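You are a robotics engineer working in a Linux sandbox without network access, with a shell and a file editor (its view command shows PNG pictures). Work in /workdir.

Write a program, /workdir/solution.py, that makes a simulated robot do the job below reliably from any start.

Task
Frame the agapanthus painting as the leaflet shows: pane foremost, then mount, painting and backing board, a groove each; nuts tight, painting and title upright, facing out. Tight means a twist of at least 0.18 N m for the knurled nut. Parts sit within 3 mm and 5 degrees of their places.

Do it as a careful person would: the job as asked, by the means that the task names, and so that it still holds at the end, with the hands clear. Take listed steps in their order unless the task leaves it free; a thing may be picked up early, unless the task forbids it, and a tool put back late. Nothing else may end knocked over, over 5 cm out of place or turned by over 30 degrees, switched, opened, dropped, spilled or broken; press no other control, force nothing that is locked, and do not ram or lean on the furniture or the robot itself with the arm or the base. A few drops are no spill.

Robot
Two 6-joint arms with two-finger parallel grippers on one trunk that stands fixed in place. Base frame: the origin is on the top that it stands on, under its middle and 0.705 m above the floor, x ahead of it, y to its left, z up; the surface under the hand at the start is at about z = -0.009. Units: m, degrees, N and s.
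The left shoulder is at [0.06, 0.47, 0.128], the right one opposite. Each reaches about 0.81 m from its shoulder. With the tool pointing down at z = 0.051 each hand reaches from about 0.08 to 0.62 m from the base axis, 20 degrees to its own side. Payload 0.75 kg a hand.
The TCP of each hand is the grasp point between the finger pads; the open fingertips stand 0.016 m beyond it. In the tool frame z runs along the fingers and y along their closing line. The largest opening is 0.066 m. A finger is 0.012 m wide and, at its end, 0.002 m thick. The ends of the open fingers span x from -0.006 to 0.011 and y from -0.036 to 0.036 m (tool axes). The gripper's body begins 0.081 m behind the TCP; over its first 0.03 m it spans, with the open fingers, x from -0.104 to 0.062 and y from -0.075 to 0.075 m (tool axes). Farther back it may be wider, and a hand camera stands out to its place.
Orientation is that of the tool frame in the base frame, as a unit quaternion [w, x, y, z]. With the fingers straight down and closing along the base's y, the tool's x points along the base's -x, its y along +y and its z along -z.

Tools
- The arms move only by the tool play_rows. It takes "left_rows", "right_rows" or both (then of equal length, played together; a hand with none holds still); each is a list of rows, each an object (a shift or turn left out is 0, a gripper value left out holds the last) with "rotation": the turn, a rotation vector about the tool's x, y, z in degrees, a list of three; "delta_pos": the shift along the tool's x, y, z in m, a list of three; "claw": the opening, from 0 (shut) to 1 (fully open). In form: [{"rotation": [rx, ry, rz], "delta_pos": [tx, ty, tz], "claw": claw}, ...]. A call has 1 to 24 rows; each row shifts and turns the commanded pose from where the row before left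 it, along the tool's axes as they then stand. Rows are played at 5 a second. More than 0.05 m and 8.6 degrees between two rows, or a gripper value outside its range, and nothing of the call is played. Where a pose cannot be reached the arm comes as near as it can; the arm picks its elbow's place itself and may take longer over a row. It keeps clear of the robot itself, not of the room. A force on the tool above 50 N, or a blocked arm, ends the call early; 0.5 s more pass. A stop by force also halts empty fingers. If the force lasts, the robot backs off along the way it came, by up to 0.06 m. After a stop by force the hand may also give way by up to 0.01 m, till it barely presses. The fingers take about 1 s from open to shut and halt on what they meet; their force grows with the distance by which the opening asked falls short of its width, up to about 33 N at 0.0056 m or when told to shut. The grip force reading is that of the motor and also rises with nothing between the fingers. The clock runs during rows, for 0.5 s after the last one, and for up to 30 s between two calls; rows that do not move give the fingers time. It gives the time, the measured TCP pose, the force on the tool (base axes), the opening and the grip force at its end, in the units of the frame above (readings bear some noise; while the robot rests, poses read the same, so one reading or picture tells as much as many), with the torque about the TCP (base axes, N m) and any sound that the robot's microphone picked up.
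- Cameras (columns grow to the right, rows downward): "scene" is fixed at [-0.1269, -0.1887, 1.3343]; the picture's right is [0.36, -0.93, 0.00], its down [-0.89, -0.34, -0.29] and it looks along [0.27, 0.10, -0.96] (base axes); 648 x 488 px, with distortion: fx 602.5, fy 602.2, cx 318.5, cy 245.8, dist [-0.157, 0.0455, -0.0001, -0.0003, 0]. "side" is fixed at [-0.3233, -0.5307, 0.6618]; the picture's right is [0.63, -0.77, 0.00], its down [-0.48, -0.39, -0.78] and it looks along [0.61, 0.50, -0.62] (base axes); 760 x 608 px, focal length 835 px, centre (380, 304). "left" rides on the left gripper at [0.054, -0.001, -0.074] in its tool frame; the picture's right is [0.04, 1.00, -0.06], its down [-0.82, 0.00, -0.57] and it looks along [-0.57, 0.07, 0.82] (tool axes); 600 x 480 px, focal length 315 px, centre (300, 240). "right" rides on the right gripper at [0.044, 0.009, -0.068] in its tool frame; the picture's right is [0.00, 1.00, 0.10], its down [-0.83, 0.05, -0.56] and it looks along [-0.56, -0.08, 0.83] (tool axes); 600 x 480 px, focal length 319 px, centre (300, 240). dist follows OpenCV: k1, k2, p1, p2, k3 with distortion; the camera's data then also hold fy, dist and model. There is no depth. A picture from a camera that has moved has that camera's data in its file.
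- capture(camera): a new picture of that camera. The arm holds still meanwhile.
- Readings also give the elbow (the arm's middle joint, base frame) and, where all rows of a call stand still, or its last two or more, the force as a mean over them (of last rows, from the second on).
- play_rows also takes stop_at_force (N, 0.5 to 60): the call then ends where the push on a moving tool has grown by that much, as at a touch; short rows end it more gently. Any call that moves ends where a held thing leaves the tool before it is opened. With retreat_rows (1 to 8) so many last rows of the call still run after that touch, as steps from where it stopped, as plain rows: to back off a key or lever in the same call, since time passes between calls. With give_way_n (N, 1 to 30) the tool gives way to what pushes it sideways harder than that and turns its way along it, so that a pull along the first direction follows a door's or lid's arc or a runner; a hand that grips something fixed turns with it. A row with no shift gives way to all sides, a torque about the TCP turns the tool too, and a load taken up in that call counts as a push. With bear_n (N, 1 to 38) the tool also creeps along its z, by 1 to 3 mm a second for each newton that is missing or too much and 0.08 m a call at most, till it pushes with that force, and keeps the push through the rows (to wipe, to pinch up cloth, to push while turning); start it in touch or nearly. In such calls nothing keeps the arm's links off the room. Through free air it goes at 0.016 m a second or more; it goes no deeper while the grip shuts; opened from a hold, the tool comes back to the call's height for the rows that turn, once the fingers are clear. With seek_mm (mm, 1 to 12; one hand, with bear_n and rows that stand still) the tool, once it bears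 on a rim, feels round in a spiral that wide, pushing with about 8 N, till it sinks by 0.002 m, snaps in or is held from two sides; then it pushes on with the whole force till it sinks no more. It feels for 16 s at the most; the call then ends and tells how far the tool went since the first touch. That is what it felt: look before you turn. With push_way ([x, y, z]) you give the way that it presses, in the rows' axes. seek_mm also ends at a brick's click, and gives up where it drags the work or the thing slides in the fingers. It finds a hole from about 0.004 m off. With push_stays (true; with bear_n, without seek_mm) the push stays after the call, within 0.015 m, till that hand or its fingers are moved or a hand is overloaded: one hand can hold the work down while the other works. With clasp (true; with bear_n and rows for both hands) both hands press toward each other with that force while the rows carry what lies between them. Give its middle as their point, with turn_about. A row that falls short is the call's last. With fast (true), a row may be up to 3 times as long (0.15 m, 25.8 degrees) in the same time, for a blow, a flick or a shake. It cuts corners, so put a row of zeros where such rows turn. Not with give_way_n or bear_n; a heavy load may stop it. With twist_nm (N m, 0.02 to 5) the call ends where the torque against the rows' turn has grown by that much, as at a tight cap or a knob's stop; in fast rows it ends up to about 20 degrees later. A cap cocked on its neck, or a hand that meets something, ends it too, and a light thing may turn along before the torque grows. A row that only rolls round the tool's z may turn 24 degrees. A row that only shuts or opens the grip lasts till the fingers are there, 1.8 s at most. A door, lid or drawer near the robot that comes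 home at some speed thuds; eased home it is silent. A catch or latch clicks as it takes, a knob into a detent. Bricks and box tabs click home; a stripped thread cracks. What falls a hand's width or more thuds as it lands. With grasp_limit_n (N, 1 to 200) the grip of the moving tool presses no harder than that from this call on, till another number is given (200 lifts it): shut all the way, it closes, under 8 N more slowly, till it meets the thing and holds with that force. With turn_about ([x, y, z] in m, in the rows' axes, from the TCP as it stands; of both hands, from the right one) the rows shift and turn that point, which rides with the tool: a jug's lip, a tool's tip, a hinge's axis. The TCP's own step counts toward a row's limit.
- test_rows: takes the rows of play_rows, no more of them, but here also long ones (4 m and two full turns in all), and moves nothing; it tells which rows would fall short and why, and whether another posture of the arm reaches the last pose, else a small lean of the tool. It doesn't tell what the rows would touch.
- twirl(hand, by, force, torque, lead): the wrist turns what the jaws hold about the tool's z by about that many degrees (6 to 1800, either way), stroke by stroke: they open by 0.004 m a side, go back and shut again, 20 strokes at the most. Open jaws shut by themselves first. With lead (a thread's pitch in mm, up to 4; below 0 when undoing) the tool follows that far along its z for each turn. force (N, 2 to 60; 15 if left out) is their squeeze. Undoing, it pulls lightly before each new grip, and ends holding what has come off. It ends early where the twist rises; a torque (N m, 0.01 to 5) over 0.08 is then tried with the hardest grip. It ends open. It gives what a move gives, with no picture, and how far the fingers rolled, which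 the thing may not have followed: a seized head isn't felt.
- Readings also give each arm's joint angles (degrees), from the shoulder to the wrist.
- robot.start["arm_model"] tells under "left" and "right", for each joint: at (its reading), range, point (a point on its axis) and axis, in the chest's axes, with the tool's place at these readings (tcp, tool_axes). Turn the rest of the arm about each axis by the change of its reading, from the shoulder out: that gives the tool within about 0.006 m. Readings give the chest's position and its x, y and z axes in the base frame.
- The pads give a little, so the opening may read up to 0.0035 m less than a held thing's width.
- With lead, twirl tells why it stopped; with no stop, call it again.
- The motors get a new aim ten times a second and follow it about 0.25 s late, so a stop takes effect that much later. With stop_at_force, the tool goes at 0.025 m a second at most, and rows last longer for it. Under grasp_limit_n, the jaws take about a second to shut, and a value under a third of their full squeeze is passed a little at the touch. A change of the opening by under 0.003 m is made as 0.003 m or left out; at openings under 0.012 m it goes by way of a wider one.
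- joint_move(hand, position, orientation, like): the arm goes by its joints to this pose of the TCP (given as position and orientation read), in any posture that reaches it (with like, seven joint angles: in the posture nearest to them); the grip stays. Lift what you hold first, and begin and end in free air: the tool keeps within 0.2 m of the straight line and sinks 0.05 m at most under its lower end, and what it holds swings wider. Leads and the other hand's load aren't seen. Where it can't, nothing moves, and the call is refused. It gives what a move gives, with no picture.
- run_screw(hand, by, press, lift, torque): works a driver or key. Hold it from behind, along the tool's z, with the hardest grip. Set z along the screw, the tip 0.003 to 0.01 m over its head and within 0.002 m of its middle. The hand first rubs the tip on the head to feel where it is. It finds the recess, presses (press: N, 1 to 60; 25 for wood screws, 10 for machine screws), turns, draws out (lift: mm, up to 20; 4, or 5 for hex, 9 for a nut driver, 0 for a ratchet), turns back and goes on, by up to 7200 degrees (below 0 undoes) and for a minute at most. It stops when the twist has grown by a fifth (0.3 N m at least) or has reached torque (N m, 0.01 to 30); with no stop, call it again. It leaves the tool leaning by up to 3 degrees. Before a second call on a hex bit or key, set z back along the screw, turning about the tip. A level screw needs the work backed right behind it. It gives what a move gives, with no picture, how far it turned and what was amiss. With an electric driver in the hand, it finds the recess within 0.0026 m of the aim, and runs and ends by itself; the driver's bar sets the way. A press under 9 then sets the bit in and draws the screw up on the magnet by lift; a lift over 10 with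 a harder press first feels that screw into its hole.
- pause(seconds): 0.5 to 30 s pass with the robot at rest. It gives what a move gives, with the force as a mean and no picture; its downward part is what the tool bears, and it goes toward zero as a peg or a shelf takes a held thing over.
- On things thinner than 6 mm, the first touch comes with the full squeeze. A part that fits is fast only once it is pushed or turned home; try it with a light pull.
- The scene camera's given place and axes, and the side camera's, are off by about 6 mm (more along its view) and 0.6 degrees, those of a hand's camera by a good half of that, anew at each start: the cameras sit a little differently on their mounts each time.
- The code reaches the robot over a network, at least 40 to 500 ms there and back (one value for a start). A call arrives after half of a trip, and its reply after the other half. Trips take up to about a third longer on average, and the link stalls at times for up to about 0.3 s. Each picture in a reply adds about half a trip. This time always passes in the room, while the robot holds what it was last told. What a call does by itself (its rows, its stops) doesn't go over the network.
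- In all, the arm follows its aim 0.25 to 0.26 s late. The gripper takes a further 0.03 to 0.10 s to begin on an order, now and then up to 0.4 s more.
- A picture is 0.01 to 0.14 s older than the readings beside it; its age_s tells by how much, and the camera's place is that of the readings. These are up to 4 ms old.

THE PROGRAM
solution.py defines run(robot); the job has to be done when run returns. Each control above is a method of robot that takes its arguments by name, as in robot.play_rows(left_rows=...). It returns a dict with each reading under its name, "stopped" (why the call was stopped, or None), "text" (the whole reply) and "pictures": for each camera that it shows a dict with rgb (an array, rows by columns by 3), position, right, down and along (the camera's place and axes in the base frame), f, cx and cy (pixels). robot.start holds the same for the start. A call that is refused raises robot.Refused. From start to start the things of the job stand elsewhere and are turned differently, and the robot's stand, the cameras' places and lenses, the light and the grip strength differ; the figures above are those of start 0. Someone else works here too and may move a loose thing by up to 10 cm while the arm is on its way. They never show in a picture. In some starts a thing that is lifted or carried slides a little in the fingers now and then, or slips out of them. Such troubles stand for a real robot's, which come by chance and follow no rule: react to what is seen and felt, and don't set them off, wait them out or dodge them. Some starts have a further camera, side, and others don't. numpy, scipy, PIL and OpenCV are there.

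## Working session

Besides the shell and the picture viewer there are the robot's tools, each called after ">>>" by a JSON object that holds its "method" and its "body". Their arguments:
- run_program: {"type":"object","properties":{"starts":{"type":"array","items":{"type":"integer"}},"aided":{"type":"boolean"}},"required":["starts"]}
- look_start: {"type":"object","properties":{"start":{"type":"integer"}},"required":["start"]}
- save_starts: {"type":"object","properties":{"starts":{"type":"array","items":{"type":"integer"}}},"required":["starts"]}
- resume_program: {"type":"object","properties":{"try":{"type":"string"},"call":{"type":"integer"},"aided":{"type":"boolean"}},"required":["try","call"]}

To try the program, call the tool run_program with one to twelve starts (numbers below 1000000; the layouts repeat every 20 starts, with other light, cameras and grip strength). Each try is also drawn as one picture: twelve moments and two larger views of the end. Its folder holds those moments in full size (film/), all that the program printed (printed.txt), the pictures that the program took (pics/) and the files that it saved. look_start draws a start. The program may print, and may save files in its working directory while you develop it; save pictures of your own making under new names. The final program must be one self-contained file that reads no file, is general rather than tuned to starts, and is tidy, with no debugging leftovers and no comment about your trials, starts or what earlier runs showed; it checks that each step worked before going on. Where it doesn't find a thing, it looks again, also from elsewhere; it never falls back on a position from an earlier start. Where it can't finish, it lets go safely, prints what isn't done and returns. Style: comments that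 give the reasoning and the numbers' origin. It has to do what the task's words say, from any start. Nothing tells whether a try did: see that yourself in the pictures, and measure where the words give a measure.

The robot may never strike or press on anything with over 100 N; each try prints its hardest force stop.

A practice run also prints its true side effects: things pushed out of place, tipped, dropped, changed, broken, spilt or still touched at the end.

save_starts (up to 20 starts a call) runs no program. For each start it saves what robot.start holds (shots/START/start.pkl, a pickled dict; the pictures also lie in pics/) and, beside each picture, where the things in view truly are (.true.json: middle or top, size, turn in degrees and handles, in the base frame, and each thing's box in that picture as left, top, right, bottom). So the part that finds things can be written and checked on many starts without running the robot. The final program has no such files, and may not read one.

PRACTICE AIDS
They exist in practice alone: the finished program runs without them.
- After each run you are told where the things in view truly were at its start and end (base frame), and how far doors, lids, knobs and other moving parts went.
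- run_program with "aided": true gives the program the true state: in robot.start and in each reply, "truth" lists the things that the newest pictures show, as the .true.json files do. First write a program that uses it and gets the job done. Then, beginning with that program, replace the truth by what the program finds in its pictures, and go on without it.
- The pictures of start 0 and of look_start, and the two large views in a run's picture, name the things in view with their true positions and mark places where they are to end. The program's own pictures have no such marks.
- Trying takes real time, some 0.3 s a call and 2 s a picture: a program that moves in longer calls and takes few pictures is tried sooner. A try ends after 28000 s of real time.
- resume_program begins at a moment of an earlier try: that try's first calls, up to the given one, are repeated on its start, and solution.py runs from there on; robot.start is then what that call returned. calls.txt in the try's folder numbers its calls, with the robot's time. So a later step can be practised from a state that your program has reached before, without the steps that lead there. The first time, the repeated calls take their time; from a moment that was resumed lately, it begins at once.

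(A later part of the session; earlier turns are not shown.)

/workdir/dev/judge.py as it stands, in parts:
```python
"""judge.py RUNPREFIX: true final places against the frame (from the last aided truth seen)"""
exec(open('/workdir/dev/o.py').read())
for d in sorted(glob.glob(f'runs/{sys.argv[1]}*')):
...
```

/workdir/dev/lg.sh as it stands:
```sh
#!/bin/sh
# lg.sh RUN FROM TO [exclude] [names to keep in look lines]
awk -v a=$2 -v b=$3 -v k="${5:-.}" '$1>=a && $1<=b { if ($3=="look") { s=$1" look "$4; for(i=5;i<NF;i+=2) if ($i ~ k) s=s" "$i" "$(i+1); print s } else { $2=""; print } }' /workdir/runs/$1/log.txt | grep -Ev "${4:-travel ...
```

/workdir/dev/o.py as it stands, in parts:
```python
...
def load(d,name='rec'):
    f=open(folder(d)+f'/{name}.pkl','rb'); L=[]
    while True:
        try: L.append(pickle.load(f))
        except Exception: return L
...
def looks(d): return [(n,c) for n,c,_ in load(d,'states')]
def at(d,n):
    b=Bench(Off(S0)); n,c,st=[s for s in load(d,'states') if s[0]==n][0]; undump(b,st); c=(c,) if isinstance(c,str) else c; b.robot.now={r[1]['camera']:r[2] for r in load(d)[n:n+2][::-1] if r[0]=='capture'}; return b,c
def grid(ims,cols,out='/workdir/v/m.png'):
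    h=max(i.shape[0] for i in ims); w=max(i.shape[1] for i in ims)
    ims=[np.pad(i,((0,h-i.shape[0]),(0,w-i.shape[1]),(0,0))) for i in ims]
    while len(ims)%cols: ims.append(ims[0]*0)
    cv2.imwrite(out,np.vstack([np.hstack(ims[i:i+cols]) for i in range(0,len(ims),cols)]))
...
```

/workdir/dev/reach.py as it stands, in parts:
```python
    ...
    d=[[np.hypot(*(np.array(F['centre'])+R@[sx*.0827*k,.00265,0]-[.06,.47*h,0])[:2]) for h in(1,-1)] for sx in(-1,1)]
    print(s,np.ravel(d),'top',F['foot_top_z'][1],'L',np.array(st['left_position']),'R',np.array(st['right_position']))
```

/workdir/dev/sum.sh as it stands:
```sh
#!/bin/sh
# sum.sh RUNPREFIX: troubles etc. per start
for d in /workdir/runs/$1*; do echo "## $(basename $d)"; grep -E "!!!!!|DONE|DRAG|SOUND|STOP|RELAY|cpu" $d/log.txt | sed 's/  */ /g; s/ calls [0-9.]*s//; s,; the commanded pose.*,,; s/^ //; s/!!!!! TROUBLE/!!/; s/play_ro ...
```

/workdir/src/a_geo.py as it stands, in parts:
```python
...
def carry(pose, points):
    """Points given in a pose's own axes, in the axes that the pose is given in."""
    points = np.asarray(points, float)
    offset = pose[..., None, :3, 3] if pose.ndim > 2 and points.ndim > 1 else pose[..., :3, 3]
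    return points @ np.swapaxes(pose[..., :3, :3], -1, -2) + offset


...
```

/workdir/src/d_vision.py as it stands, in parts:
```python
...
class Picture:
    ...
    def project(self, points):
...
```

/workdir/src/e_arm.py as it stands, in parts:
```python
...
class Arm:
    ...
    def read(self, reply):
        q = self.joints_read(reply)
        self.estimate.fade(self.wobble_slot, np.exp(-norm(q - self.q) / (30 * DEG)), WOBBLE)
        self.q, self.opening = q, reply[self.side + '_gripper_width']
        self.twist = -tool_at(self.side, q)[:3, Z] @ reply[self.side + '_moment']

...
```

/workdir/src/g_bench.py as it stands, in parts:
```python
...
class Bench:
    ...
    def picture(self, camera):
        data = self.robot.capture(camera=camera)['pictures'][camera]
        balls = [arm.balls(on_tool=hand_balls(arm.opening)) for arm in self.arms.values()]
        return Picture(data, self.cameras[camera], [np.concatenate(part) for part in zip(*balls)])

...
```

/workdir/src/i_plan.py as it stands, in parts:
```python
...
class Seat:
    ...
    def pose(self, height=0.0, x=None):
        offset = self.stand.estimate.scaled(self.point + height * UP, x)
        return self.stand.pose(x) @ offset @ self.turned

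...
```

```bash
cd /workdir && sh dev/lg.sh 032_start148 25 110 "travel" "pane|fram" | cut -c1-140 | head -60; sh dev/lg.sh 032_start143 30 160 "travel|settle" "pane|fram" | cut -c1-140 | head -70
```

```text
26 look r fram 95 pane 92
29 look r fram 84 pane 82
29 ===== pane
32 look s fram 77
32 __init__ PLAN pane right ease 1.00 tilt 24 (0)
34 look r pane 66
35 settle r [0 0.6 -0.4 0 -0.1 -0.2] (0)
36 look r pane 95
38 settle r [0.4 0.1 -1 0.1 -0.2 0.1] (1)
40 take w 1.8 (8)
41 look s fram 77
46 look lr fram 81 pane 67
49 look lr fram 88 pane 66
52 look lr fram 88 pane 55
55 look lr fram 89 pane 59
56 measure [3 -1.1 43.4 2.9 -1.4 40.1] d 0.18 in [0.2 4.2 2 3 -0.6 0] TROUBLE the pane cannot be made out over its place
57 !!!!! TROUBLE the pane cannot be made out over its place
57 ===== pane
60 look s fram 66
60 __init__ PLAN pane right ease 1.00 tilt 25 (0)
61 look s fram 67
66 look lr fram 84 pane 73
66 measure [1.9 0.1 43.9 1.8 0.3 38.9] d 0.31 in [0.2 0 -0.3 0 -0.1 0] (2)
66 settle r [1.6 1.6 -1.9 0.2 -0.5 0] (0)
67 nod 10 [-1.2 2.1 22.1 -1.2 1.9 18.7] 
93 settle r [-3.1 1.1 11.1 0.7 1.8 -0.1] TROUBLE the right arm does not come to where it is sent
94 !!!!! TROUBLE the right arm does not come to where it is sent
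94 ===== pane
97 look s fram 75
97 __init__ PLAN pane right ease 1.00 tilt 25 (0)
98 look s fram 76
103 look lr fram 82 pane 72
103 measure [3.1 -3.2 35.9 3.1 -2.8 32.1] d 0.57 in [0.4 0 0.3 0 0 0] (2)
105 settle r [2.5 -0.5 -3.1 0.5 -1.3 -0.2] (2)
106 nod 10 [-1.7 -0.9 14.2 -1.7 -0.6 14.1] 
30 look r fram 89
33 look r fram 93
33 ===== pane
36 look s fram 88
36 __init__ PLAN pane left ease 1.00 tilt 24 (0)
38 look l pane 88
41 look l pane 96
45 take w 2.0 (9)
46 look s fram 85 pane 86
51 look lr fram 81 pane 94
51 measure [-3.7 -1.7 45.4 -3.8 1 43.4] d 0.37 in [0.4 0 -0.7 0.1 -0.2 0.2] (2)
52 nod 10 [-3.3 -0.4 14.7 -3.5 2.1 8.3] 
57 look lr fram 81 pane 95
57 measure [-1.2 -0.1 4 -1.2 0.3 3] d 0.35 in [-0.5 -0.1 0.2 0 0.1 0.1] (2)
63 nod -5 [0 0.9 -4.8 -0.1 0.9 -6.2] 
64 nod -9 [0 0.9 -8.8 0 0.9 -10.8] 
66 look lr fram 84 pane 80
66 measure [0.1 0.7 -9 0.1 0.6 -10.8] d 0.48 in [-0.4 -0.5 0.2 -0.2 0.1 0.1] (2)
69 look lr fram 86 pane 92
73 look lr fram 86 pane 76
73 release [0 -0.1 -3.4 -0.5 0.1 0] (4)
73 ===== pane
78 look s fram 81
78 __init__ PLAN pane left ease 1.00 tilt 18 (0)
81 look l fram 92 pane 99
83 look l fram 94 pane 88
86 take w 2.0 (8)
87 look s fram 77 pane 99
92 look lr fram 82 pane 95
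92 measure [0.5 -2.7 40.8 0.2 -1.1 49.1] d 0.34 in [-0.2 0 2.7 0 0 0.1] (2)
93 nod 10 [-0.3 -0.6 7.4 -0.4 1.7 10.6] 
100 look lr fram 80 pane 95
100 measure [-0.2 0.7 3.4 -0.2 0.5 4.3] d 0.43 in [-0.3 0 2.7 0 -0.1 0.1] (2)
103 nod -5 [-0.3 -0.2 -4.5 -0.3 -0.5 -5.9] 
104 nod -9 [-0.9 -0.5 -9.3 -0.9 -0.8 -11.6] 
106 look lr fram 85 pane 94
106 measure [-0.7 -0.3 -9.5 -0.7 -0.3 -11.3] d 0.50 in [-0.2 0.2 2.8 0.1 -0.2 0.3] (2)
109 look lr fram 80 pane 96
113 look lr fram 84 pane 79
113 release [0.3 0.1 -3.1 -0.6 0.3 0] (4)
113 ===== pane
118 look s fram 82
118 __init__ PLAN pane left ease 1.00 tilt 18 (0)
121 look l fram 87 pane 99
124 look l fram 94 pane 90
127 take w 2.0 (9)
128 look s fram 77 pane 89
133 look lr fram 83 pane 96
133 measure [0.6 -2.3 40.5 0.4 -1.4 49.6] d 0.33 in [-0.2 0 6 0 -0.2 0.1] (2)
134 nod 10 [-0.1 -0.5 4.4 -0.2 0.7 8.4] 
138 look lr fram 84 pane 89
142 look lr fram 85 pane 97
142 measure [-1.1 -2 2 -1.1 -0.9 2.7] d 0.26 in [0.2 0 6.3 0 -0.4 0.1] (6)
149 nod -5 [0.5 1.4 -3.5 0.5 0.9 -3.6] 
150 nod -9 [0.9 1.2 -8.3 0.9 0.9 -8.9] 
152 look lr fram 89 pane 89
152 measure [0.7 0.7 -8.3 0.7 0.5 -9.5] d 0.34 in [0 -0.5 6.1 -0.4 -0.1 0.1] (2)
155 look lr fram 88 pane 97
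159 look lr fram 88 pane 93
159 release [-0.2 0.2 -0.8 0 -0.2 0] (4)
159 ===== pane
159 DONE pane miss 1.2
159 ===== mount
```

```bash
cd /workdir && cat dev/g.py && python3 dev/g.py 1 1500 runs/032_start143/o073.jpg runs/032_start148/o055.jpg
```

```text
import sys,cv2,numpy as np
cols=int(sys.argv[1]); w=int(sys.argv[2]); ims=[]
for a in sys.argv[3:]:
    f,*c=a.split(':'); im=cv2.imread(f)
    if c: x,y,W,H=map(int,c[0].split(',')); im=im[y:y+H,x:x+W]
    im=cv2.resize(im,(w,w*im.shape[0]//im.shape[1]),interpolation=cv2.INTER_AREA if w<im.shape[1] else cv2.INTER_CUBIC); cv2.putText(im,f[-22:],(5,16),0,.5,(0,0,255),1); ims.append(im)
h=max(i.shape[0] for i in ims); ims=[np.pad(i,((0,h-i.shape[0]),(0,0),(0,0))) for i in ims]
while len(ims)%cols: ims.append(ims[0]*0)
cv2.imwrite('/workdir/v/m.png',np.vstack([np.hstack(ims[i:i+cols]) for i in range(0,len(ims),cols)]))
```

View /workdir/v/m.png

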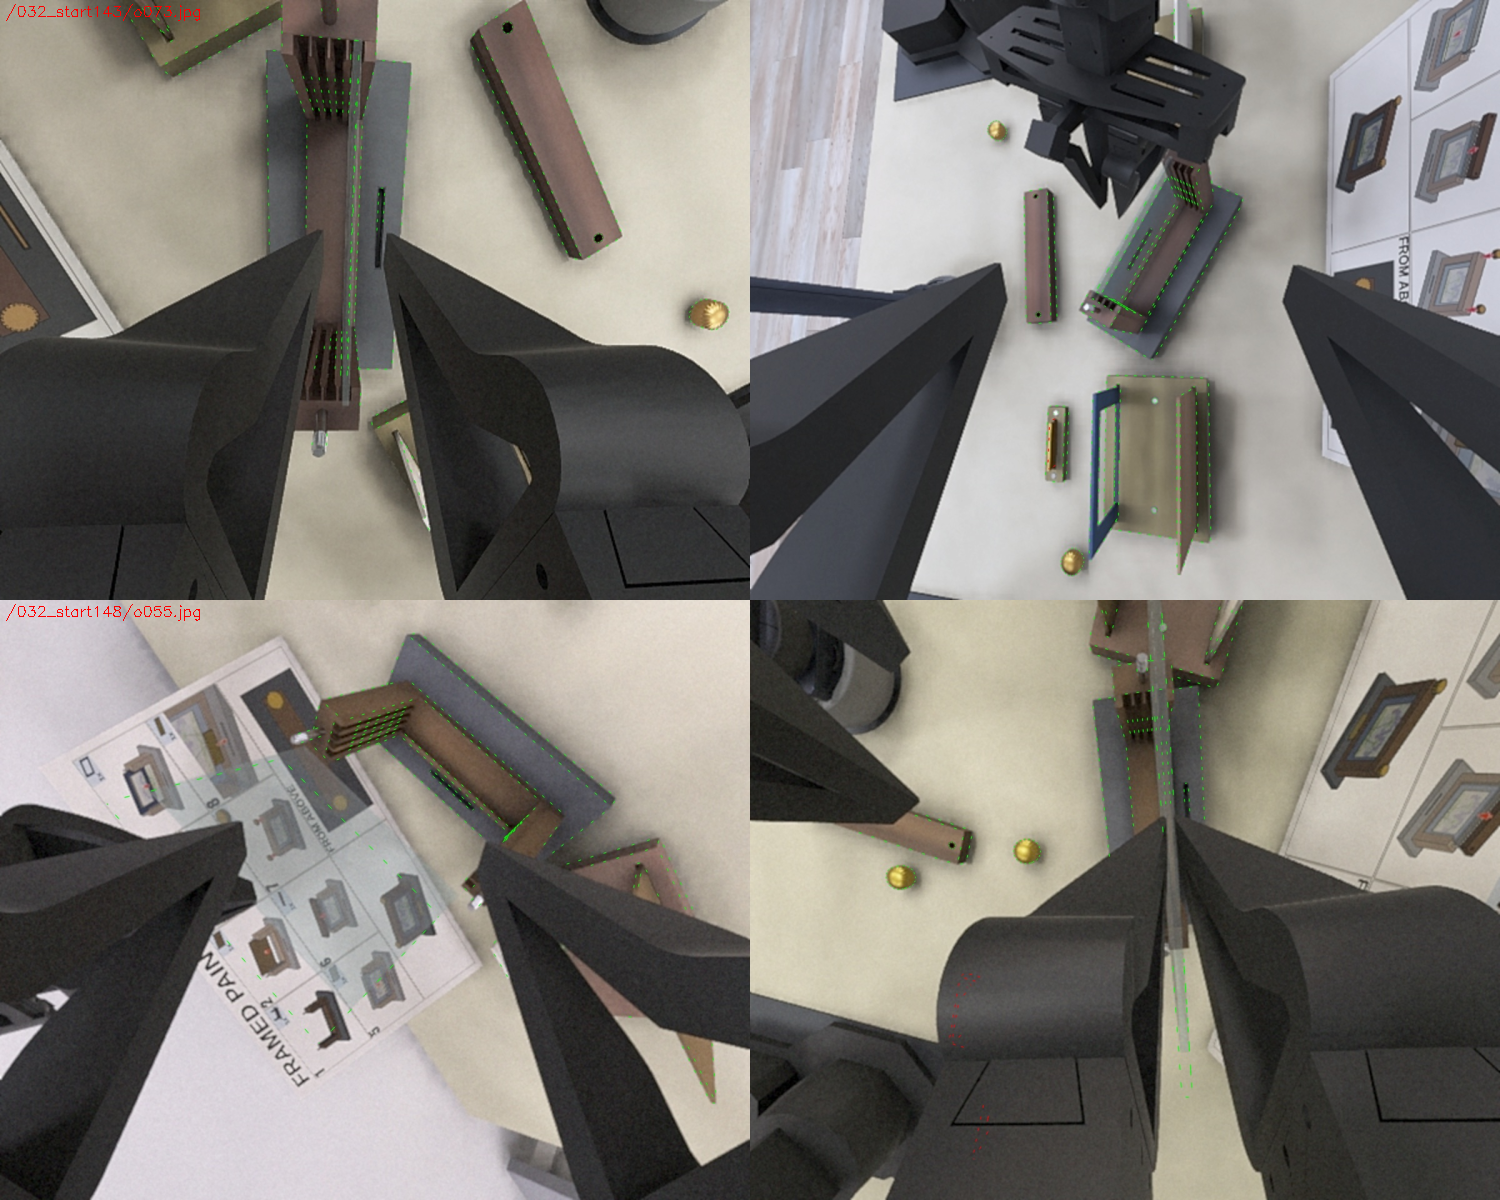

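```bash
cd /workdir && sh dev/sum.sh 032_start140 | head -12; grep -n "release" runs/032_start140/log.txt | cut -c1-150; sh dev/sum.sh 032_start150;  sh dev/sum.sh 032_start142; sh dev/sum.sh 032_start144; sh dev/sum.sh 032_start146; sh dev/sum.sh 032_start147; sh dev/sum.sh 032_start141
```

```text
## 032_start140
pane:0.6@68 moun:0.8@104 
  166  !! no hand can bring the painting to its place
  167  !! no hand can bring the painting to its place
  168  !! no hand can bring the painting to its place
  169  !! no hand can bring the painting to its place
  170  !! no hand can bring the painting to its place
  171  !! no hand can bring the painting to its place
  172  !! no hand can bring the painting to its place
  173  !! no hand can bring the painting to its place
  174  !! no hand can bring the painting to its place
  174  cpu 47
57: 68   152 release [-0.  -0.1  0.1  0.2 -0.  -0.1] ->  (4 calls 0.5s)
89:104   230 release [-0.1  0.   0.7  0.1 -0.  -0.2] ->  (4 calls 0.8s)
130:160   353 release [ 0.1 -0.8 -3.3  1.4 -0.1 -0. ] ->  (4 calls 0.7s)
## 032_start150
pane:0.4@79 
  267  !! the mount does not go in
moun:0.8@294 pain:0.5@355 back:0.7@425 rail:0.7@472 
  486  STOP in row 6 (right hand): the held thing left the tool
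  486  !! the right arm was stopped while lifting: stopped in row 6 (right hand): the held thing left the tool
  497  !! the fingers stood 0.0 mm apart, which is not the width of the second nut
  564  !! not to be seen: second nut
  629  !! not to be seen: second nut
  694  !! not to be seen: second nut
  759  !! not to be seen: second nut
  825  !! not to be seen: second nut
  891  !! not to be seen: second nut
  957  !! not to be seen: second nut
  1023  !! not to be seen: second nut
  1023  cpu 157
## 032_start142
  178  !! the pane does not go in
  363  !! the pane does not go in
  515  !! the pane does not go in
  661  !! the pane does not go in
pane:1.2@702 moun:0.6@745 pain:1.0@792 back:0.6@841 rail:0.7@896 
  1022  !! the frame is not seen where it was
  1025  !! the frame is not seen where it was
firs:0.6@1145 
  1168  DRAG left (431 36 -85) to (390 33 -95) got (390 34 -95)
seco:0.1@1414 titl:0.9@1462 
  1467  cpu 154
## 032_start144
  190  !! the pane does not go in
pane:1.1@216 moun:0.8@255 pain:0.8@309 
  335  DRAG left (453 139 -78) to (263 109 -78) got (263 109 -76)
back:0.3@448 rail:0.9@490 firs:0.3@792 seco:0.3@995 titl:0.9@1072 
  1074  cpu 134
## 032_start146
pane:2.4@132 moun:0.9@175 pain:0.5@218 back:0.6@273 rail:0.9@312 firs:0.1@608 seco:0.7@834 
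  859  DRAG left (181 155 -178) to (241 42 -115) got (239 45 -118)
titl:1.0@891 
  892  cpu 149
## 032_start147
pane:0.8@80 moun:0.7@124 pain:0.5@176 back:0.7@222 rail:1.4@265 seco:0.2@500 
  524  DRAG left (373 49 66) to (371 24 66) got (371 24 67)
firs:0.2@785 
  808  DRAG left (364 20 64) to (345 24 56) got (345 23 57)
  844  !! the title cannot be made out over its place
  877  !! the title cannot be made out over its place
titl:0.7@904 
  906  cpu 134
## 032_start141
pane:0.6@81 moun:0.5@123 pain:1.4@180 back:0.5@228 
  241  !! the rail is not seen where it was
rail:0.9@281 seco:0.2@453 
  475  DRAG left (402 24 -89) to (382 24 -93) got (384 26 -91)
firs:0.2@664 titl:0.5@713 
  718  cpu 97
```

```bash
cd /workdir && cat src/e_arm.py
```

```text
# ----------------------------------------------------------------------------------- arms

# Friction and sag: a joint's reading less its command, after it has moved up or down its range,
# and what the shoulder adds to that with the arm stretched out (measured in free moves).
LAG = {1: np.array([-0.15, -0.2, -0.1, -0.12, -0.11, -0.13]) * DEG,
       -1: np.array([0.15, 0.77, 0.8, 0.12, 0.32, 0.18]) * DEG}
SHOULDER_LAG = {1: 0.55 * DEG, -1: 2.25 * DEG}
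SCATTER = np.array([0.1, 0.13, 0.13, 0.2, 0.2, 0.2]) * DEG      # of where a moved joint sticks
TRAVEL_GAP = 25 * MM        # a fast move strays by up to 10 mm and cuts its corners
SHIFT_LIMIT, TURN_LIMIT, ROLL_LIMIT = 0.049, 8.4 * DEG, 23 * DEG    # just inside a row's limits
ROW_SHIFT, ROW_TURN = 0.026, 5 * DEG    # the pace of travel
WOBBLE = spread(0.25, 0.06)             # what the arm's error model leaves unexplained


def loads(q):
    """The weight on shoulder, elbow and wrist, as shares of that with the arm stretched out."""
    fore = np.sin(q[..., 1] + q[..., 2])
    hand = np.sin(q[..., 1] + q[..., 2] + q[..., 4])
    return np.stack([0.6 * np.sin(q[..., 1] + 0.2) + 0.4 * fore, fore, hand], -1)


class Room:
    """Boxes and balls to keep clear of, above the table."""

    def __init__(self, boxes, balls, floor):
        self.boxes = [(inv(pose), np.array(half)) for pose, half in boxes]
        self.balls, self.floor = balls, floor

    def gaps(self, centres, radii, floor=True):
        """The clearance of each of these balls."""
        flat = centres.reshape(-1, 3)
        least = flat[:, Z] - (self.floor if floor else -1)
        for into, half in self.boxes:
            outside = np.maximum(np.abs(carry(into, flat)) - half, 0)
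            least = np.minimum(least, np.sqrt(np.einsum('ij,ij->i', outside, outside)))
        for others, sizes in self.balls:
            squares = (flat ** 2).sum(1)[:, None] - 2 * flat @ others.T + (others ** 2).sum(1)
            least = np.minimum(least, (np.sqrt(np.maximum(squares, 0)) - sizes).min(1))
        return least.reshape(centres.shape[:-1]) - radii

    def hides(self, eye, points):
        """Whether something stands between eye and each of the points."""
        hidden = np.zeros(len(points), bool)
        for into, half in self.boxes:
            hidden |= ray_hits(carry(into, eye), carry(into, points), np.array([[-half, half]]))
        for centres, radii in self.balls:
            ways = points - eye
            shares = np.clip((centres - eye) @ ways.T / (ways ** 2).sum(1), 0, 1)
            apart = norm(eye + shares[..., None] * ways - centres[:, None], axis=2)
            hidden |= (apart < radii[:, None]).any(0)
        return hidden


class Arm:
    """One arm. q holds its joint angles as read; poses are the true ones, as estimated."""

    def __init__(self, bench, side):
        self.bench, self.side, self.estimate = bench, side, bench.estimate
        start = bench.robot.start
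        self.signs = np.where([1, 0, 0, 1, 0, 1], -SIDE[side], 1)
        self.foot = Body(self.estimate, deviations=spread(3, 0.5))
        self.offset_slot = self.estimate.unknowns(np.array([0.4, 0.6, 0.8, 2.2, 1.5, 2.2]) * DEG)
        self.sag_slot = self.estimate.unknowns(np.array([0.3, 0.5, 0.2]) * DEG)
        self.wobble_slot = self.estimate.unknowns(WOBBLE)
        self.q = self.joints_read(start)
        self.read(start)
        mount = inv(tool_at(side, self.q)) @ camera_pose(start['pictures'][side])
        self.camera = Body(self.estimate, self, mount, spread(4, 0.35))
        self.lose_command()

    def joints_read(self, reply):
        """The angles are given to 0.1 degrees; the tool's position pins them down further."""
        q = np.delete(reply[self.side + '_joint angles'], 2) * DEG * self.signs
        axes = Rotation.from_quat(np.roll(reply[self.side + '_orientation'], -1))
        given = from_vector(np.r_[reply[self.side + '_position'], axes.as_rotvec()])
        trials = tool_at(self.side, q + 1e-3 * np.vstack([np.zeros(6), np.eye(6)]))
        misses = to_vector(inv(given) @ trials) / spread(0.1, 0.05)
        slopes = (misses[1:] - misses[0]).T
        return q - 1e-3 * np.linalg.solve(np.eye(6) + slopes.T @ slopes, slopes.T @ misses[0])

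    def read(self, reply):
        q = self.joints_read(reply)
        self.estimate.fade(self.wobble_slot, np.exp(-norm(q - self.q) / (30 * DEG)), WOBBLE)
        self.q, self.opening = q, reply[self.side + '_gripper_width']
        self.twist = -tool_at(self.side, q)[:3, Z] @ reply[self.side + '_moment']

    def lose_command(self):
        """After a stop, the robot's next row starts from about where the arm is."""
        self.command, self.command_known = self.q.copy(), False
        self.learnt = dict.fromkeys(LAG, np.zeros(6))       # what the lags differ by, here and now

    def regain_command(self):
        """Rows are relative, so an error in their start would grow with the way. This names
        the start outright, without moving; it is for free air only."""
        if self.command_known:
            return
        self.learnt = dict.fromkeys(LAG, np.zeros(6))
        q = self.q - self.lags(self.q, 0)
        tool = tool_at(self.side, q)
        try:
            reply = self.bench.call(
                'joint_move', hand=self.side, position=tool[:3, 3].tolist(),
                orientation=np.roll(Rotation.from_matrix(tool[:3, :3]).as_quat(), 1).tolist(),
                like=np.insert(q * self.signs / DEG, 2, 0).tolist())
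        except self.bench.robot.Refused:
            return
        if not reply['stopped']:
            self.command, self.command_known = q, True

    # The error model: each joint's zero is off, and three joints give under their load.

    def joint_errors(self, q, x):
        return x[..., self.offset_slot] + (x[..., self.sag_slot] * loads(q)) @ np.eye(6)[[1, 2, 4]]

    def pose_at(self, q, x=None):
        x = self.estimate.x if x is None else x
        return (self.foot.pose(x) @ tool_at(self.side, q + self.joint_errors(q, x))
                @ from_vector(x[..., self.wobble_slot]))

    def pose(self, x=None):
        return self.pose_at(self.q, x)

    def doubt(self):
        """The deviation of the tool's place against the things; it shrinks with every picture."""
        anchor = next(iter(self.bench.known()), self.bench.table)
        slopes = self.estimate.slopes(lambda x: (inv(anchor.pose(x)) @ self.pose(x))[..., :3, 3])[1]
        return min(norm(slopes) / 3 ** 0.5, 10 * MM)

    def joints(self, tool):
        x = self.estimate.x
        wobble = from_vector(x[self.wobble_slot])
        q = joints_for(self.side, inv(self.foot.pose()) @ tool @ inv(wobble))
        return q - self.joint_errors(q - self.joint_errors(q, x), x)

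    # Keeping clear.

    def load(self):
        return next(iter(self.bench.riders(self)), None)

    def tool_balls(self, opening=None, load=None, in_hand=None):
        """Balls that cover the hand and what it holds, now or as given."""
        balls = hand_balls(self.opening if opening is None else opening)
        if opening is None and self.load():
            load, in_hand = self.load(), self.load().on_parent()
        if load:
            size = self.estimate.size()
            edges = np.array(block(*zip(load.shape.low * size, load.shape.high * size)))
            points = np.vstack([np.linspace(a, b, 2 + int(norm(a - b) / 0.02)) for a, b in edges])
            points = np.unique(points, axis=0)
            balls = np.vstack([balls, np.c_[carry(in_hand, points), np.full(len(points), MM)]])
        return balls

    def balls(self, q=None, on_tool=None):
        q = self.q if q is None else q
        centres, radii = arm_balls(self.side, q + self.joint_errors(q, self.estimate.x),
                                   self.tool_balls() if on_tool is None else on_tool)
        return carry(self.foot.pose(), centres), radii

    def gap(self, q, room, on_tool=None):
        return room.gaps(*self.balls(q, on_tool)).min(-1)

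    def route(self, goal):
        """Postures to pass on a clear way to goal, or None: straight, or by one or two detours."""
        room, on_tool = self.bench.room(self), self.tool_balls()
        ends = np.array([self.q, goal])
        end_balls = self.balls(ends, on_tool)
        end_gaps, least_room = room.gaps(*end_balls), min(joint_room(ends).min(), 0) - DEG
        levers = np.array([0.5, 0.5, 0.4, 0.25, 0.25, 0.12])

        def clear(q):
            # At the ends a ball may be closer to things than it should come on the way.
            centres, radii = self.balls(q, on_tool)
            allowed = (end_gaps - 2 * MM + 0.15 * norm(centres[:, None] - end_balls[0], axis=3))
            enough = room.gaps(centres, radii) > np.minimum(TRAVEL_GAP, allowed.min(1))
            return enough.all(1) & (joint_room(q) >= least_room)

        def free(a, b):
            way = np.linspace(a, b, 3 + int(np.abs(a - b) @ levers / 0.02))
            return clear(way[2::5]).all() and clear(way).all()

        if free(self.q, goal):
            return [goal]
        random = np.random.default_rng(0)
        vias = self.q + random.uniform(-0.2, 1.2, (1200, 1)).clip(0, 1) * (goal - self.q)
        vias += (random.normal([0, -0.7, 0, 0, 0, 0], 1, vias.shape) / levers
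                 * random.uniform(0.02, 0.16, (len(vias), 1)))
        vias = vias[clear(vias)]
        vias = vias[norm((vias[:, None] - ends) * levers, axis=2).sum(1).argsort()]
        from_start, to_goal = [], []
        for via in vias[::2]:
            first, second = free(self.q, via), free(via, goal)
            if first and second:
                return [via, goal]
            from_start += [via] * int(first)
            to_goal += [via] * int(second)
        pairs = itertools.product(from_start[:-16:-1], to_goal[:-16:-1])
        return next(([a, b, goal] for a, b in pairs if free(a, b)), None)

    # Moving.

    def lags(self, q, ways):
        """Each joint's lag when it moves up (1) or down (-1); for 0, the middle between them."""
        stretch = loads(q)[..., :1] * np.eye(6)[1]
        return sum((LAG[way] + self.learnt[way] + SHOULDER_LAG[way] * stretch)
                   * (1 + way * ways) / 2 for way in (1, -1))

    def send(self, commands, opening=None, **options):
        """Play joint commands as rows. Gives why the call was stopped, or None."""
        commands = np.vstack([self.command, commands, commands[-1:], commands[-1:]])  # to rest
        while True:
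            tools = tool_at(self.side, commands)
            steps = to_vector(inv(tools[:-1]) @ tools[1:]).round(9)
            turns = np.where(steps[:, :5].any(1), TURN_LIMIT, ROLL_LIMIT)
            long = np.flatnonzero((norm(steps[:, :3], axis=1) > SHIFT_LIMIT)
                                  | (norm(steps[:, 3:], axis=1) > turns))
            if not long.size:
                break
            commands = np.insert(commands, long + 1, (commands[long] + commands[long + 1]) / 2, 0)
        rows = [{'delta_pos': step[:3].tolist(), 'rotation': (step[3:] / DEG).tolist()}
                for step in steps]
        if opening is not None:
            rows[0]['claw'] = min(opening / MAX_OPENING, 1.0)
        for first in range(0, len(rows), 24):
            reply = self.bench.call('play_rows', **{self.side + '_rows': rows[first:first + 24]},
                                    **options)
            if reply['stopped']:
                self.lose_command()
                return reply['stopped']
        self.command = commands[-1]
        return None

    def follow(self, path, learn=True, **options):
        """Pass through postures, leading each joint by its lag. A joint that is to stay is
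        commanded to the middle of its friction band. In free air the lags are learnt anew."""
        path = np.atleast_2d(path)
        steps = np.diff(np.vstack([self.q, path]), axis=0)
        ways = np.sign(steps) * (np.abs(steps) > 1e-5)
        stopped = self.send(path - self.lags(path, ways), **options)
        if learn and not stopped:
            miss = np.clip(self.q - path[-1], -DEG, DEG) * np.abs(ways[-1])
            for way in (1, -1):     # more than a degree is no lag: then the arm is held up
                learnt = self.learnt[way] + np.where(ways[-1] == way, 0.6, 0.2) * miss
                self.learnt[way] = np.clip(learnt, -DEG, DEG)
        return stopped

    def glide(self, tool, step=12 * MM, **options):
        """Move the tool in a straight line, which the caller has checked."""
        path = self.joints(between(self.pose(), tool, step))
        if joint_room(path).min() < min(joint_room(self.q), 0) - 2.5 * DEG:
            raise Trouble(f'the {self.side} arm does not reach along a straight move')
        return self.follow(path, **options)

    def rise(self, height):
        """Go straight up, and on by the shoulder alone where the arm's reach ends."""
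        pose, path = self.pose(), [self.q]
        heights = np.linspace(0, height, 2 + int(height / (7 * MM)))[1:]
        for q in self.joints(np.array([shift(z=z) @ pose for z in heights])):
            if joint_room(q) < min(joint_room(self.q), 0) - DEG or norm(q - path[-1]) > 20 * DEG:
                q = raised(path[-1], pose[:3, 3], self.side, heights[0])
            path.append(q)
        stopped = self.follow(path[1:], learn=False)
        if stopped:
            raise Trouble(f'the {self.side} arm was stopped while lifting: {stopped}')

    def travel(self, goal, opening=None):
        """Go to a posture through free air."""
        corners = self.route(goal)
        if corners is None:
            raise Trouble(f'the {self.side} arm finds no clear way')
        self.regain_command()
        self.learnt = {way: learnt / 2 for way, learnt in self.learnt.items()}
        path = [self.q]
        for corner in corners:
            tools = tool_at(self.side, np.linspace(path[-1], corner, 21))
            steps = to_vector(inv(tools[:-1]) @ tools[1:]) * 20
            count = max(norm(steps[:, :3], axis=1).max() / ROW_SHIFT,
                        norm(steps[:, 3:], axis=1).max() / ROW_TURN,
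                        np.abs(corner - path[-1]).max() / (8 * DEG))
            shares = np.linspace(0, 1, int(count) + 2)[1:]
            shares = np.insert(shares, -1, 1 - shares[0] / 3)       # ease into each corner
            path += list(path[-1] + shares[:, None] * (corner - path[-1]))
        stopped = self.follow(path[1:], opening=opening)
        if stopped:
            raise Trouble(f'the {self.side} arm was stopped on its way: {stopped}')

    def settle(self, goal, tolerance, work=np.eye(4), tries=25):
        """Bring the pose work (on the tool) to goal, within a tolerance in goal's axes.

        Each joint that is moved sticks again some way off, so only the fewest are moved that
        are expected to pay, again and again until the readings are right. Toward the last try
        up to three times the tolerance passes; an arm that misses even that is held up.
        """
        subsets = np.array(list(itertools.product((0, 1), repeat=6))[1:])
        for attempt in range(tries + 1):
            trials = self.pose_at(self.q + 1e-4 * np.vstack([np.zeros(6), np.eye(6)]))
            misses = to_vector(inv(goal) @ trials @ work) / tolerance
            miss, slopes = misses[0], (misses[1:] - misses[0]).T / 1e-4
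            if np.abs(miss).max() < 1 + 2 * (attempt / tries) ** 2:
                return
            steps = np.array([-np.linalg.lstsq(slopes * chosen, miss, rcond=1e-9)[0]
                              for chosen in subsets])
            left, scatter = miss + steps @ slopes.T, subsets @ (slopes * SCATTER).T ** 2
            costs = ((left ** 2 + 0.5 * scatter) ** 2).sum(1) + 1e3 * (np.abs(left).max(1) > 0.8)
            step = steps[np.argmin(costs)]
            count = 1 + int(np.abs(step).max() / DEG)
            stopped = self.follow(self.q + np.arange(1, count + 1)[:, None] / count * step)
            if stopped:
                raise Trouble(f'the {self.side} arm was stopped while aiming: {stopped}')
        raise Trouble(f'the {self.side} arm does not come to where it is sent')

    def roll(self, angle, posture=None):
        """Turn the last joint to this angle. The others would creep, so they are led back
        toward the given posture by twice their miss."""
        posture = self.q if posture is None else posture
        path = np.tile(posture + np.clip(2 * (posture - self.q), -DEG, DEG),
                       (2 + int(abs(angle - self.q[5]) / (20 * DEG)), 1))
        path[:, 5] = np.linspace(self.q[5], angle, len(path))
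        return self.send(path[1:] - self.lags(posture, np.sign(angle - self.q[5]) * np.eye(6)[5]))

    def grip(self, opening):
        """Move the fingers alone; they have arrived when this returns."""
        rows = {self.side + '_rows': [{'claw': min(opening / MAX_OPENING, 1.0)}, {}, {}]}
        if self.bench.call('play_rows', **rows)['stopped']:
            self.lose_command()

    def holds(self, width):
        """Whether the fingers stand as on a thing so wide; the pads give, so they read less."""
        width = width * self.estimate.size()[X]
        return max(width - 5 * MM, 0.9 * MM) < self.opening < width + 2.5 * MM
```

```bash
cd /workdir && sh dev/lg.sh 032_start150 472 512 "travel" "seco" | cut -c1-140; ls runs/032_start150/o4[89]* runs/032_start150/o50* | tr '\n' ' '; cat src/b_parts.py | sed -n 1,152p
```

```text
472 look lr seco 94
472 release [0.2 -0.5 -0.1 0.2 0 -0.1] (4)
472 ===== rail
472 DONE rail miss 0.7
472 ===== second nut
477 look s seco 99
477 __init__ PLAN second nut right ease 0.69 tilt 30 (0)
480 look r seco 99
481 settle r [-0.3 0.6 0.3 0 -0.2 0.1] (0)
482 look r seco 99
484 settle r [0 0.4 0 -0.4 -0.3 0.2] (1)
486 STOP in row 6 (right hand): the held thing left the tool
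486 take w 0.0 TROUBLE the right arm was stopped while lifting: stopped in row 6 (right hand): the held thing left the tool
486 !!!!! TROUBLE the right arm was stopped while lifting: stopped in row 6 (right hand): the held thing left the tool
486 ===== second nut
487 look s
487 __init__ PLAN second nut right ease 1.00 tilt 30 (0)
488 look s
496 measure [13.1 -385.1 -153.3 13.1 -385.1 -153.3] d 3.43 in None TROUBLE the fingers stood 0.0 mm apart, which is not the width of the sec
497 !!!!! TROUBLE the fingers stood 0.0 mm apart, which is not the width of the second nut
497 ===== second nut
501 look r seco 19
503 look r seco 4
506 look s
506 find second nut 0.8333333333333334 -> False (0)
508 look l
508 find second nut None -> False (0)
512 look r
512 find second nut 0.25 -> False (0)
runs/032_start150/o480.jpg runs/032_start150/o482.jpg runs/032_start150/o487.jpg runs/032_start150/o488.jpg runs/032_start150/o501.jpg runs/032_start150/o503.jpg runs/032_start150/o506.jpg runs/032_start150/o508.jpg 

# ---------------------------------------------------------------------------------- parts
# The kit's proportions in mm, measured by fitting edges in many views. The whole kit comes
# a little larger or smaller, across and in height apart; the estimate finds those two factors.
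# A part's own X runs along its length, its front looks toward -Y, and Z = 0 is its underside.

BASE_TOP = 21.45
POST_X, POST_Y, POST_TOP = (69.1, 92.0), (-15.3, 20.5), 131.9
GROOVE_END = 75.9
GROOVE_Y = {'pane': -7.9, 'mount': -0.9, 'painting': 6.1, 'backing board': 13.1}
SILL_TOP, GROOVE_FLOOR = 31.0, 32.3
STUD_X, STUD_Y, STUD_TOP = 82.7, 2.6, 161.2
TITLE_Y, TITLE_FLOOR = -31.9, 13.5
SHEET_X, SHEET_TOP = 75.0, 105.0
TITLE_X, TITLE_TOP = 28.0, 24.0
HALF_THICKNESS = 1.5
RAIL_X, RAIL_Y, RAIL_TOP = 92.1, 18.0, 18.0
NUT_RADIUS, NUT_TOP = 12.45, 18.0
LEAD_IN = 5.4               # so far a nut slips over its stud before the thread begins
RACK_TOP, RACK_SLOT_Y, RACK_FLOOR = 19.55, 45.3, 5.0
HOLDER_TOP, HOLDER_FLOOR = 11.75, 4.0
FOOT = 0.6                  # so much of a standing part's side is lost in the table's cover


def outline(xs, ys, z):
    corners = [(xs[0], ys[0], z), (xs[1], ys[0], z), (xs[1], ys[1], z), (xs[0], ys[1], z)]
    return list(zip(corners, corners[1:] + corners[:1]))


def uprights(xs, ys, zs):
    return [((x, y, zs[0]), (x, y, zs[1])) for x in xs for y in ys]


def block(xs, ys, zs):
    return outline(xs, ys, zs[0]) + outline(xs, ys, zs[1]) + uprights(xs, ys, zs)


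def ring(x, y, z, radius, count=8):
    """A polygon whose sides touch the circle at their middles, where they are sampled."""
    radius = radius / np.cos(np.pi / count)
    corners = [(x + radius * np.cos(angle), y + radius * np.sin(angle), z)
               for angle in np.linspace(0, 2 * np.pi, count + 1)]
    return list(zip(corners, corners[1:]))


def both(half):
    return -half, half


class Shape:
    """Edges to look for, boxes (x range, y range, z range) that hide and collide, and upright
    cylinders (x, y, radius, z range), whose edges depend on where they are seen from."""

    def __init__(self, edges, boxes, cylinders=(), clear=False):
        self.edges = np.array(edges, float) * MM
        self.boxes = np.sort(np.array(boxes, float), -1).swapaxes(1, 2) * MM
        self.low, self.high = self.boxes[:, 0].min(0), self.boxes[:, 1].max(0)
        self.cylinders, self.clear = cylinders, clear

    def edges_from(self, eye):
        sides = []
        for (x, y, radius, zs), sign in itertools.product(self.cylinders, (1, -1)):
            way = eye[:2] / MM - (x, y)
            angle = np.arctan2(way[Y], way[X]) + sign * np.arccos(min(radius / norm(way), 1))
            sides += uprights([x + radius * np.cos(angle)], [y + radius * np.sin(angle)], zs)
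        return np.vstack([self.edges, np.reshape(sides, (-1, 2, 3)) * MM])


class NutShape(Shape):
    """A knurled head on a collar. It glitters, so only its outline counts."""

    HEIGHTS, RADII = (0.2, 2.9, 3.0, 15.0, NUT_TOP), (8.1, 8.1, 12.2, 12.2, 8.7)

    def __init__(self):
        rims = [edge for z, radius in zip(self.HEIGHTS, self.RADII)
                for edge in ring(0, 0, z, radius, 16)]
        super().__init__(rims, [(both(NUT_RADIUS), both(NUT_RADIUS), (0, NUT_TOP))],
                         [(0, 0, NUT_RADIUS, self.HEIGHTS[2:4])])

    def edges_from(self, eye):
        edges = super().edges_from(eye)
        ways = edges.mean(1) - eye
        steps = np.linspace(-25, 25, 100)[:, None, None]
        passed = edges.mean(1) / MM + steps * ways / norm(ways, axis=1, keepdims=True)
        radii = np.interp(passed[..., Z], self.HEIGHTS, self.RADII, 0, 0)
        return edges[(norm(passed[..., :2], axis=2) > radii - 0.1).all(0)]


def frame_shape():
    base = both(110), both(47.5), (FOOT, BASE_TOP)
    sill = both(POST_X[0]), POST_Y, (BASE_TOP, SILL_TOP)
    lip = both(POST_X[0]), (POST_Y[0], -10.9), (BASE_TOP, 38.0)
    boxes = [base, sill, lip]
    edges = block(*base) + outline(both(28.9), (TITLE_Y - 2.1, TITLE_Y + 2.1), BASE_TOP)
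    edges += outline(both(POST_X[1]), POST_Y, BASE_TOP)
    edges += [((-POST_X[0], y, z), (POST_X[0], y, z))
              for y, z in ((POST_Y[1], SILL_TOP), (lip[Y][0], lip[Z][1]), (lip[Y][1], lip[Z][1]))]
    for end in (1, -1):
        inner, outer, bottom = end * POST_X[0], end * POST_X[1], end * GROOVE_END
        stud = end * STUD_X
        boxes += [((inner, outer), POST_Y, (BASE_TOP, POST_TOP)),
                  ((stud - 2, stud + 2), (STUD_Y - 2, STUD_Y + 2), (POST_TOP, STUD_TOP))]
        edges += uprights((inner, outer), POST_Y, (lip[Z][1], POST_TOP))
        edges += outline((inner, outer), POST_Y, POST_TOP)[:3]
        for y in GROOVE_Y.values():
            edges += [((bottom, y - 2.85, POST_TOP), (bottom, y + 2.85, POST_TOP))]
            edges += uprights([inner], (y - 1.8, y + 1.8), (43, POST_TOP - 12))
    return Shape(edges, boxes, [(x, STUD_Y, 2.9, (POST_TOP, STUD_TOP - 1)) for x in both(STUD_X)])


def stand_shape(half_x, half_y, top, screw_x, slots=()):
    """A rack or the title's holder: a slotted board with two screw heads."""
    board = both(half_x), both(half_y), (FOOT, top)
    edges = block(*board) + [edge for x in both(screw_x) for edge in ring(x, 0, top + 1.1, 2.9)]
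    for y in slots:
        edges += outline(both(77.8), (y - 2.7, y + 2.7), top)
    return Shape(edges, [board])


def plate_shape(half_x, top, clear=False):
    plate = both(half_x), both(HALF_THICKNESS), (0, top)
    return Shape(block(*plate), [plate], clear=clear)


def mount_shape():
    faces, window_x, window_z = both(1.25), 56.0, (17.4, 87.6)
    bars = [(both(SHEET_X), faces, zs) for zs in ((0, window_z[0]), (window_z[1], SHEET_TOP))]
    bars += [((end * window_x, end * SHEET_X), faces, (0, SHEET_TOP)) for end in (1, -1)]
    edges = block(both(SHEET_X), faces, (0, SHEET_TOP)) + block(both(window_x), faces, window_z)
    return Shape(edges, bars)


def rail_shape():
    bar = both(RAIL_X), both(RAIL_Y), (FOOT / 2, RAIL_TOP)
    holes = [edge for x in both(STUD_X) for edge in ring(x, 0, RAIL_TOP, 3.4)]
    return Shape(block(*bar) + holes, [bar])


RACK = stand_shape(87.1, 60.4, RACK_TOP, 60.2, both(RACK_SLOT_Y))
NUT = NutShape()
SHAPES = {
    'frame': frame_shape(), 'left rack': RACK, 'right rack': RACK, 'rail': rail_shape(),
    'holder': stand_shape(45, 11.9, HOLDER_TOP, 38), 'mount': mount_shape(),
    'painting': plate_shape(SHEET_X, SHEET_TOP), 'backing board': plate_shape(SHEET_X, SHEET_TOP),
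    'title': plate_shape(TITLE_X, TITLE_TOP), 'first nut': NUT, 'second nut': NUT,
    'pane': plate_shape(SHEET_X, SHEET_TOP, clear=True),
}
RACKS = ('left rack', 'right rack')
NUTS = ('first nut', 'second nut')
LOOSE = ('frame', 'rail') + NUTS    # the racks and the holder are screwed down
SHEETS = ('pane', 'mount', 'painting', 'backing board')     # from the front to the back
```

```bash
cd /workdir && ls runs/032_start150/ | grep -v "^o\|^ck" ; ls runs/032_start150/film | tr '\n' ' '; awk '$1>=506 && $1<=564' runs/032_start150/log.txt | grep -E "find" | cut -c1-80 | tr '\n' ';'; cat src/f_find.py; cat > /tmp/a.py <<'E'
exec(open('/workdir/dev/o.py').read())
L=load('032_start150')
for n in range(484,489): 
    r=L[n][2]; print(n,L[n][0],r.get('right_gripper_width'),r.get('right_position'),[ (t['centre'],t['tilt']) for t in r.get('truth',[]) if 'nut' in t['name']])
ims=[]
for n,c in looks('032_start150'):
    if n in(480,482) or 500<n<566:
        b,c=at('032_start150',n); p=b.picture(c[0]); u=p.project(carry(inv(p.camera.pose()),np.array([0.517,-0.181,0.008])))
        if (u>0).all() and (u<p.extent).all():
            im=cv2.getRectSubPix(p.rgb[:,:,::-1].copy(),(100,100),tuple(u)); im=cv2.resize(im,None,fx=3,fy=3,interpolation=cv2.INTER_CUBIC); cv2.putText(im,str(n),(5,16),0,.5,(0,0,255),1); ims.append(im)
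grid(ims,4)
E
OMP_NUM_THREADS=1 python3 /tmp/a.py
```

```text
calls.txt
film
film.png
log.txt
pics
printed.txt
rec.pkl
solution.py
states.pkl
00_0s.png 01_107s.png 02_207s.png 03_465s.png 04_669s.png 05_860s.png 06_1138s.png 07_1402s.png 08_1704s.png 09_2036s.png 10_2267s.png 11_2678s.png 506   971 find second nut 0.8333333333333334 -> False (0 calls 0.4s);508   976 find second nut None -> False (0 calls 0.1s);512   989 find second nut 0.25 -> False (0 calls 0.2s);516  1003 find second nut 0.6363636363636364 -> False (0 calls 0.2s);520  1016 find second nut 0.6 -> False (0 calls 0.2s);525  1034 find second nut None -> False (0 calls 0.1s);530  1052 find second nut 0.3333333333333333 -> False (0 calls 0.2s);535  1068 find second nut None -> False (0 calls 0.1s);540  1084 find second nut 0.46153846153846156 -> False (0 calls 0.3s);545  1100 find second nut 0.5 -> False (0 calls 0.2s);550  1116 find second nut 0.9090909090909091 -> False (0 calls 0.2s);555  1132 find second nut None -> False (0 calls 0.1s);561  1153 find second nut 0.2 -> False (0 calls 0.2s);

# -------------------------------------------------------------------------------- finding

def within(u, v, half_u, half_v):
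    return (np.abs(u) < half_u) & (np.abs(v) < half_v)


def ramp(value, start, end):
    return np.clip((value - start) / (end - start), 0, 1)


class TopView:
    """A picture laid onto the level of the low parts' tops, for finding things by colour.

    Colours are taken relative to the table's, which cancels the light and the camera's cast.
    Cells that are hidden by what is already known count as unseen.
    """

    CELL = 3 * MM

    def __init__(self, bench, picture, height=16 * MM):
        self.table = bench.table.pose()[Z, 3]
        xs, ys = np.arange(-0.07, 0.75, self.CELL), np.arange(-0.6, 0.6, self.CELL)
        self.points = np.stack(np.broadcast_arrays(xs[:, None], ys, self.table + height), -1)
        colours, seen = picture.colours(self.points)
        known = Room(bench.boxes(), [], self.table)
        seen[seen] = ~known.hides(picture.camera.pose()[:3, 3], self.points[seen])
        logs = np.log(colours + 8)
        red, green, blue = np.moveaxis(logs - np.median(logs[seen | ~seen.any()], axis=0), -1, 0)
        self.seen, self.light = seen, (red + green + blue) / 3
        warmth = np.maximum(red - blue, 1.3 * (red - green))
        self.wood = seen * ramp(warmth, 0.08, 0.18)
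        self.blue = seen * ramp(blue - red, 0.3, 0.5)
        self.brass = seen * ramp(green - blue, 0.15, 0.55)
        self.slate = seen * ramp(self.light, -0.3, -0.5) * ramp(warmth, 0.18, 0.08)

    def matches(self, layers, yaws, least, count=3, reach=130):
        """The best places, as poses on the table, of a pattern that scores at least so much.

        A layer is (weight, map, region); a region is a test on a thing's own X and Y in mm.
        """
        span = np.arange(-(reach // 3), reach // 3 + 1) * self.CELL / MM
        x, y = span[:, None], span
        scores = []
        for yaw in yaws:
            u, v = x * np.cos(yaw) + y * np.sin(yaw), y * np.cos(yaw) - x * np.sin(yaw)
            kernels = [region(u, v).astype('f') for _, _, region in layers]
            scores.append(sum(cv2.filter2D(cells.astype('f'), -1, weight * kernel / kernel.sum(),
                                           borderType=cv2.BORDER_CONSTANT)
                              for (weight, cells, _), kernel in zip(layers, kernels)))
        best, best_yaw, poses = np.max(scores, 0), np.argmax(scores, 0), []
        while len(poses) < count and best.max() >= least:
            cell = np.unravel_index(best.argmax(), best.shape)
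            poses.append(shift(*self.points[cell][:2], self.table) @ turn(Z, yaws[best_yaw[cell]]))
            best[norm(self.points - self.points[cell], axis=2) < 0.012] = -1
        return poses

    def candidates(self, thing):
        """Likely poses of a standing thing; the edge fit has the last word."""
        def slab(cells, half_u, half_v, rim=12):
            return [(1, cells, lambda u, v: within(u, v, half_u, half_v)),
                    (-1, cells, lambda u, v: (within(u, v, half_u + rim, half_v + rim)
                                              & ~within(u, v, half_u, half_v)))]

        yaws = np.arange(-180, 0, 4) * DEG      # a half turn, with the front toward the robot
        if thing.name == 'frame':
            return self.matches(slab(self.slate + self.wood, 107, 46) + [
                (1, self.slate, lambda u, v: within(u, np.abs(v) - 35, 100, 9)),
                (1, self.wood, lambda u, v: within(u, v, 85, 14))], yaws, 1.2, 6)
        if thing.name in RACKS:
            own_half = self.points[..., Y] * SIDE[thing.name.split()[0]] > -0.04
            return self.matches(slab((self.wood + self.blue) * own_half, 85, 59), yaws, 0.35, 12)
        if thing.name == 'holder':
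            return self.matches(slab(self.wood, 44, 12, 8), yaws, 0.4, 5)
        if thing.name == 'rail':
            return self.matches(slab(self.wood, 90, 18), yaws, 0.4, 6)
        return self.matches([(1, self.brass, lambda u, v: np.hypot(u, v) < 12),
                             (-1, self.brass, lambda u, v: np.abs(np.hypot(u, v) - 21) < 4)],
                            [0], 0.25, 6, 30)

    def leaflet(self):
        """The pose of the leaflet's lower edge, or None: 0.4 m of bright paper that rises from
        its shadow on the table, with a dark panel printed above its right half."""
        ahead, behind = np.roll(self.light, 1, 0), np.roll(self.light, -1, 0)
        bare = np.roll(self.seen & (self.wood < 0.5) & (self.light > -0.45), 3, 0)
        step = ramp(behind - ahead, 0.03, 0.15) * (behind > -0.2) * bare
        found = self.matches([(1, step, lambda u, v: within(u, v, 200, 3)),
                              (0.5, self.seen & (self.light < -0.4),
                               lambda u, v: within(u - 100, v - 50, 75, 25))],
                             np.arange(-125, -55) * DEG, 0.55, 1, 230)
        return found[0] if found else None
484 play_rows 0.0461 [0.5218, -0.1978, 0.0198] [([0.449, 0.155, 0.008], 0), ([0.523, -0.189, 0.008], 0)]
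485 play_rows 0.0234 [0.522, -0.1975, 0.02] [([0.449, 0.155, 0.008], 0), ([0.523, -0.189, 0.008], 0)]
486 play_rows 0.0 [0.5226, -0.1978, 0.0519] [([0.449, 0.155, 0.008], 0), ([0.517, -0.181, 0.01], 51)]
487 capture None None [([0.449, 0.155, 0.008], 0), ([0.517, -0.181, 0.01], 51)]
488 capture None None [([0.449, 0.155, 0.008], 0), ([0.517, -0.181, 0.01], 51)]
```

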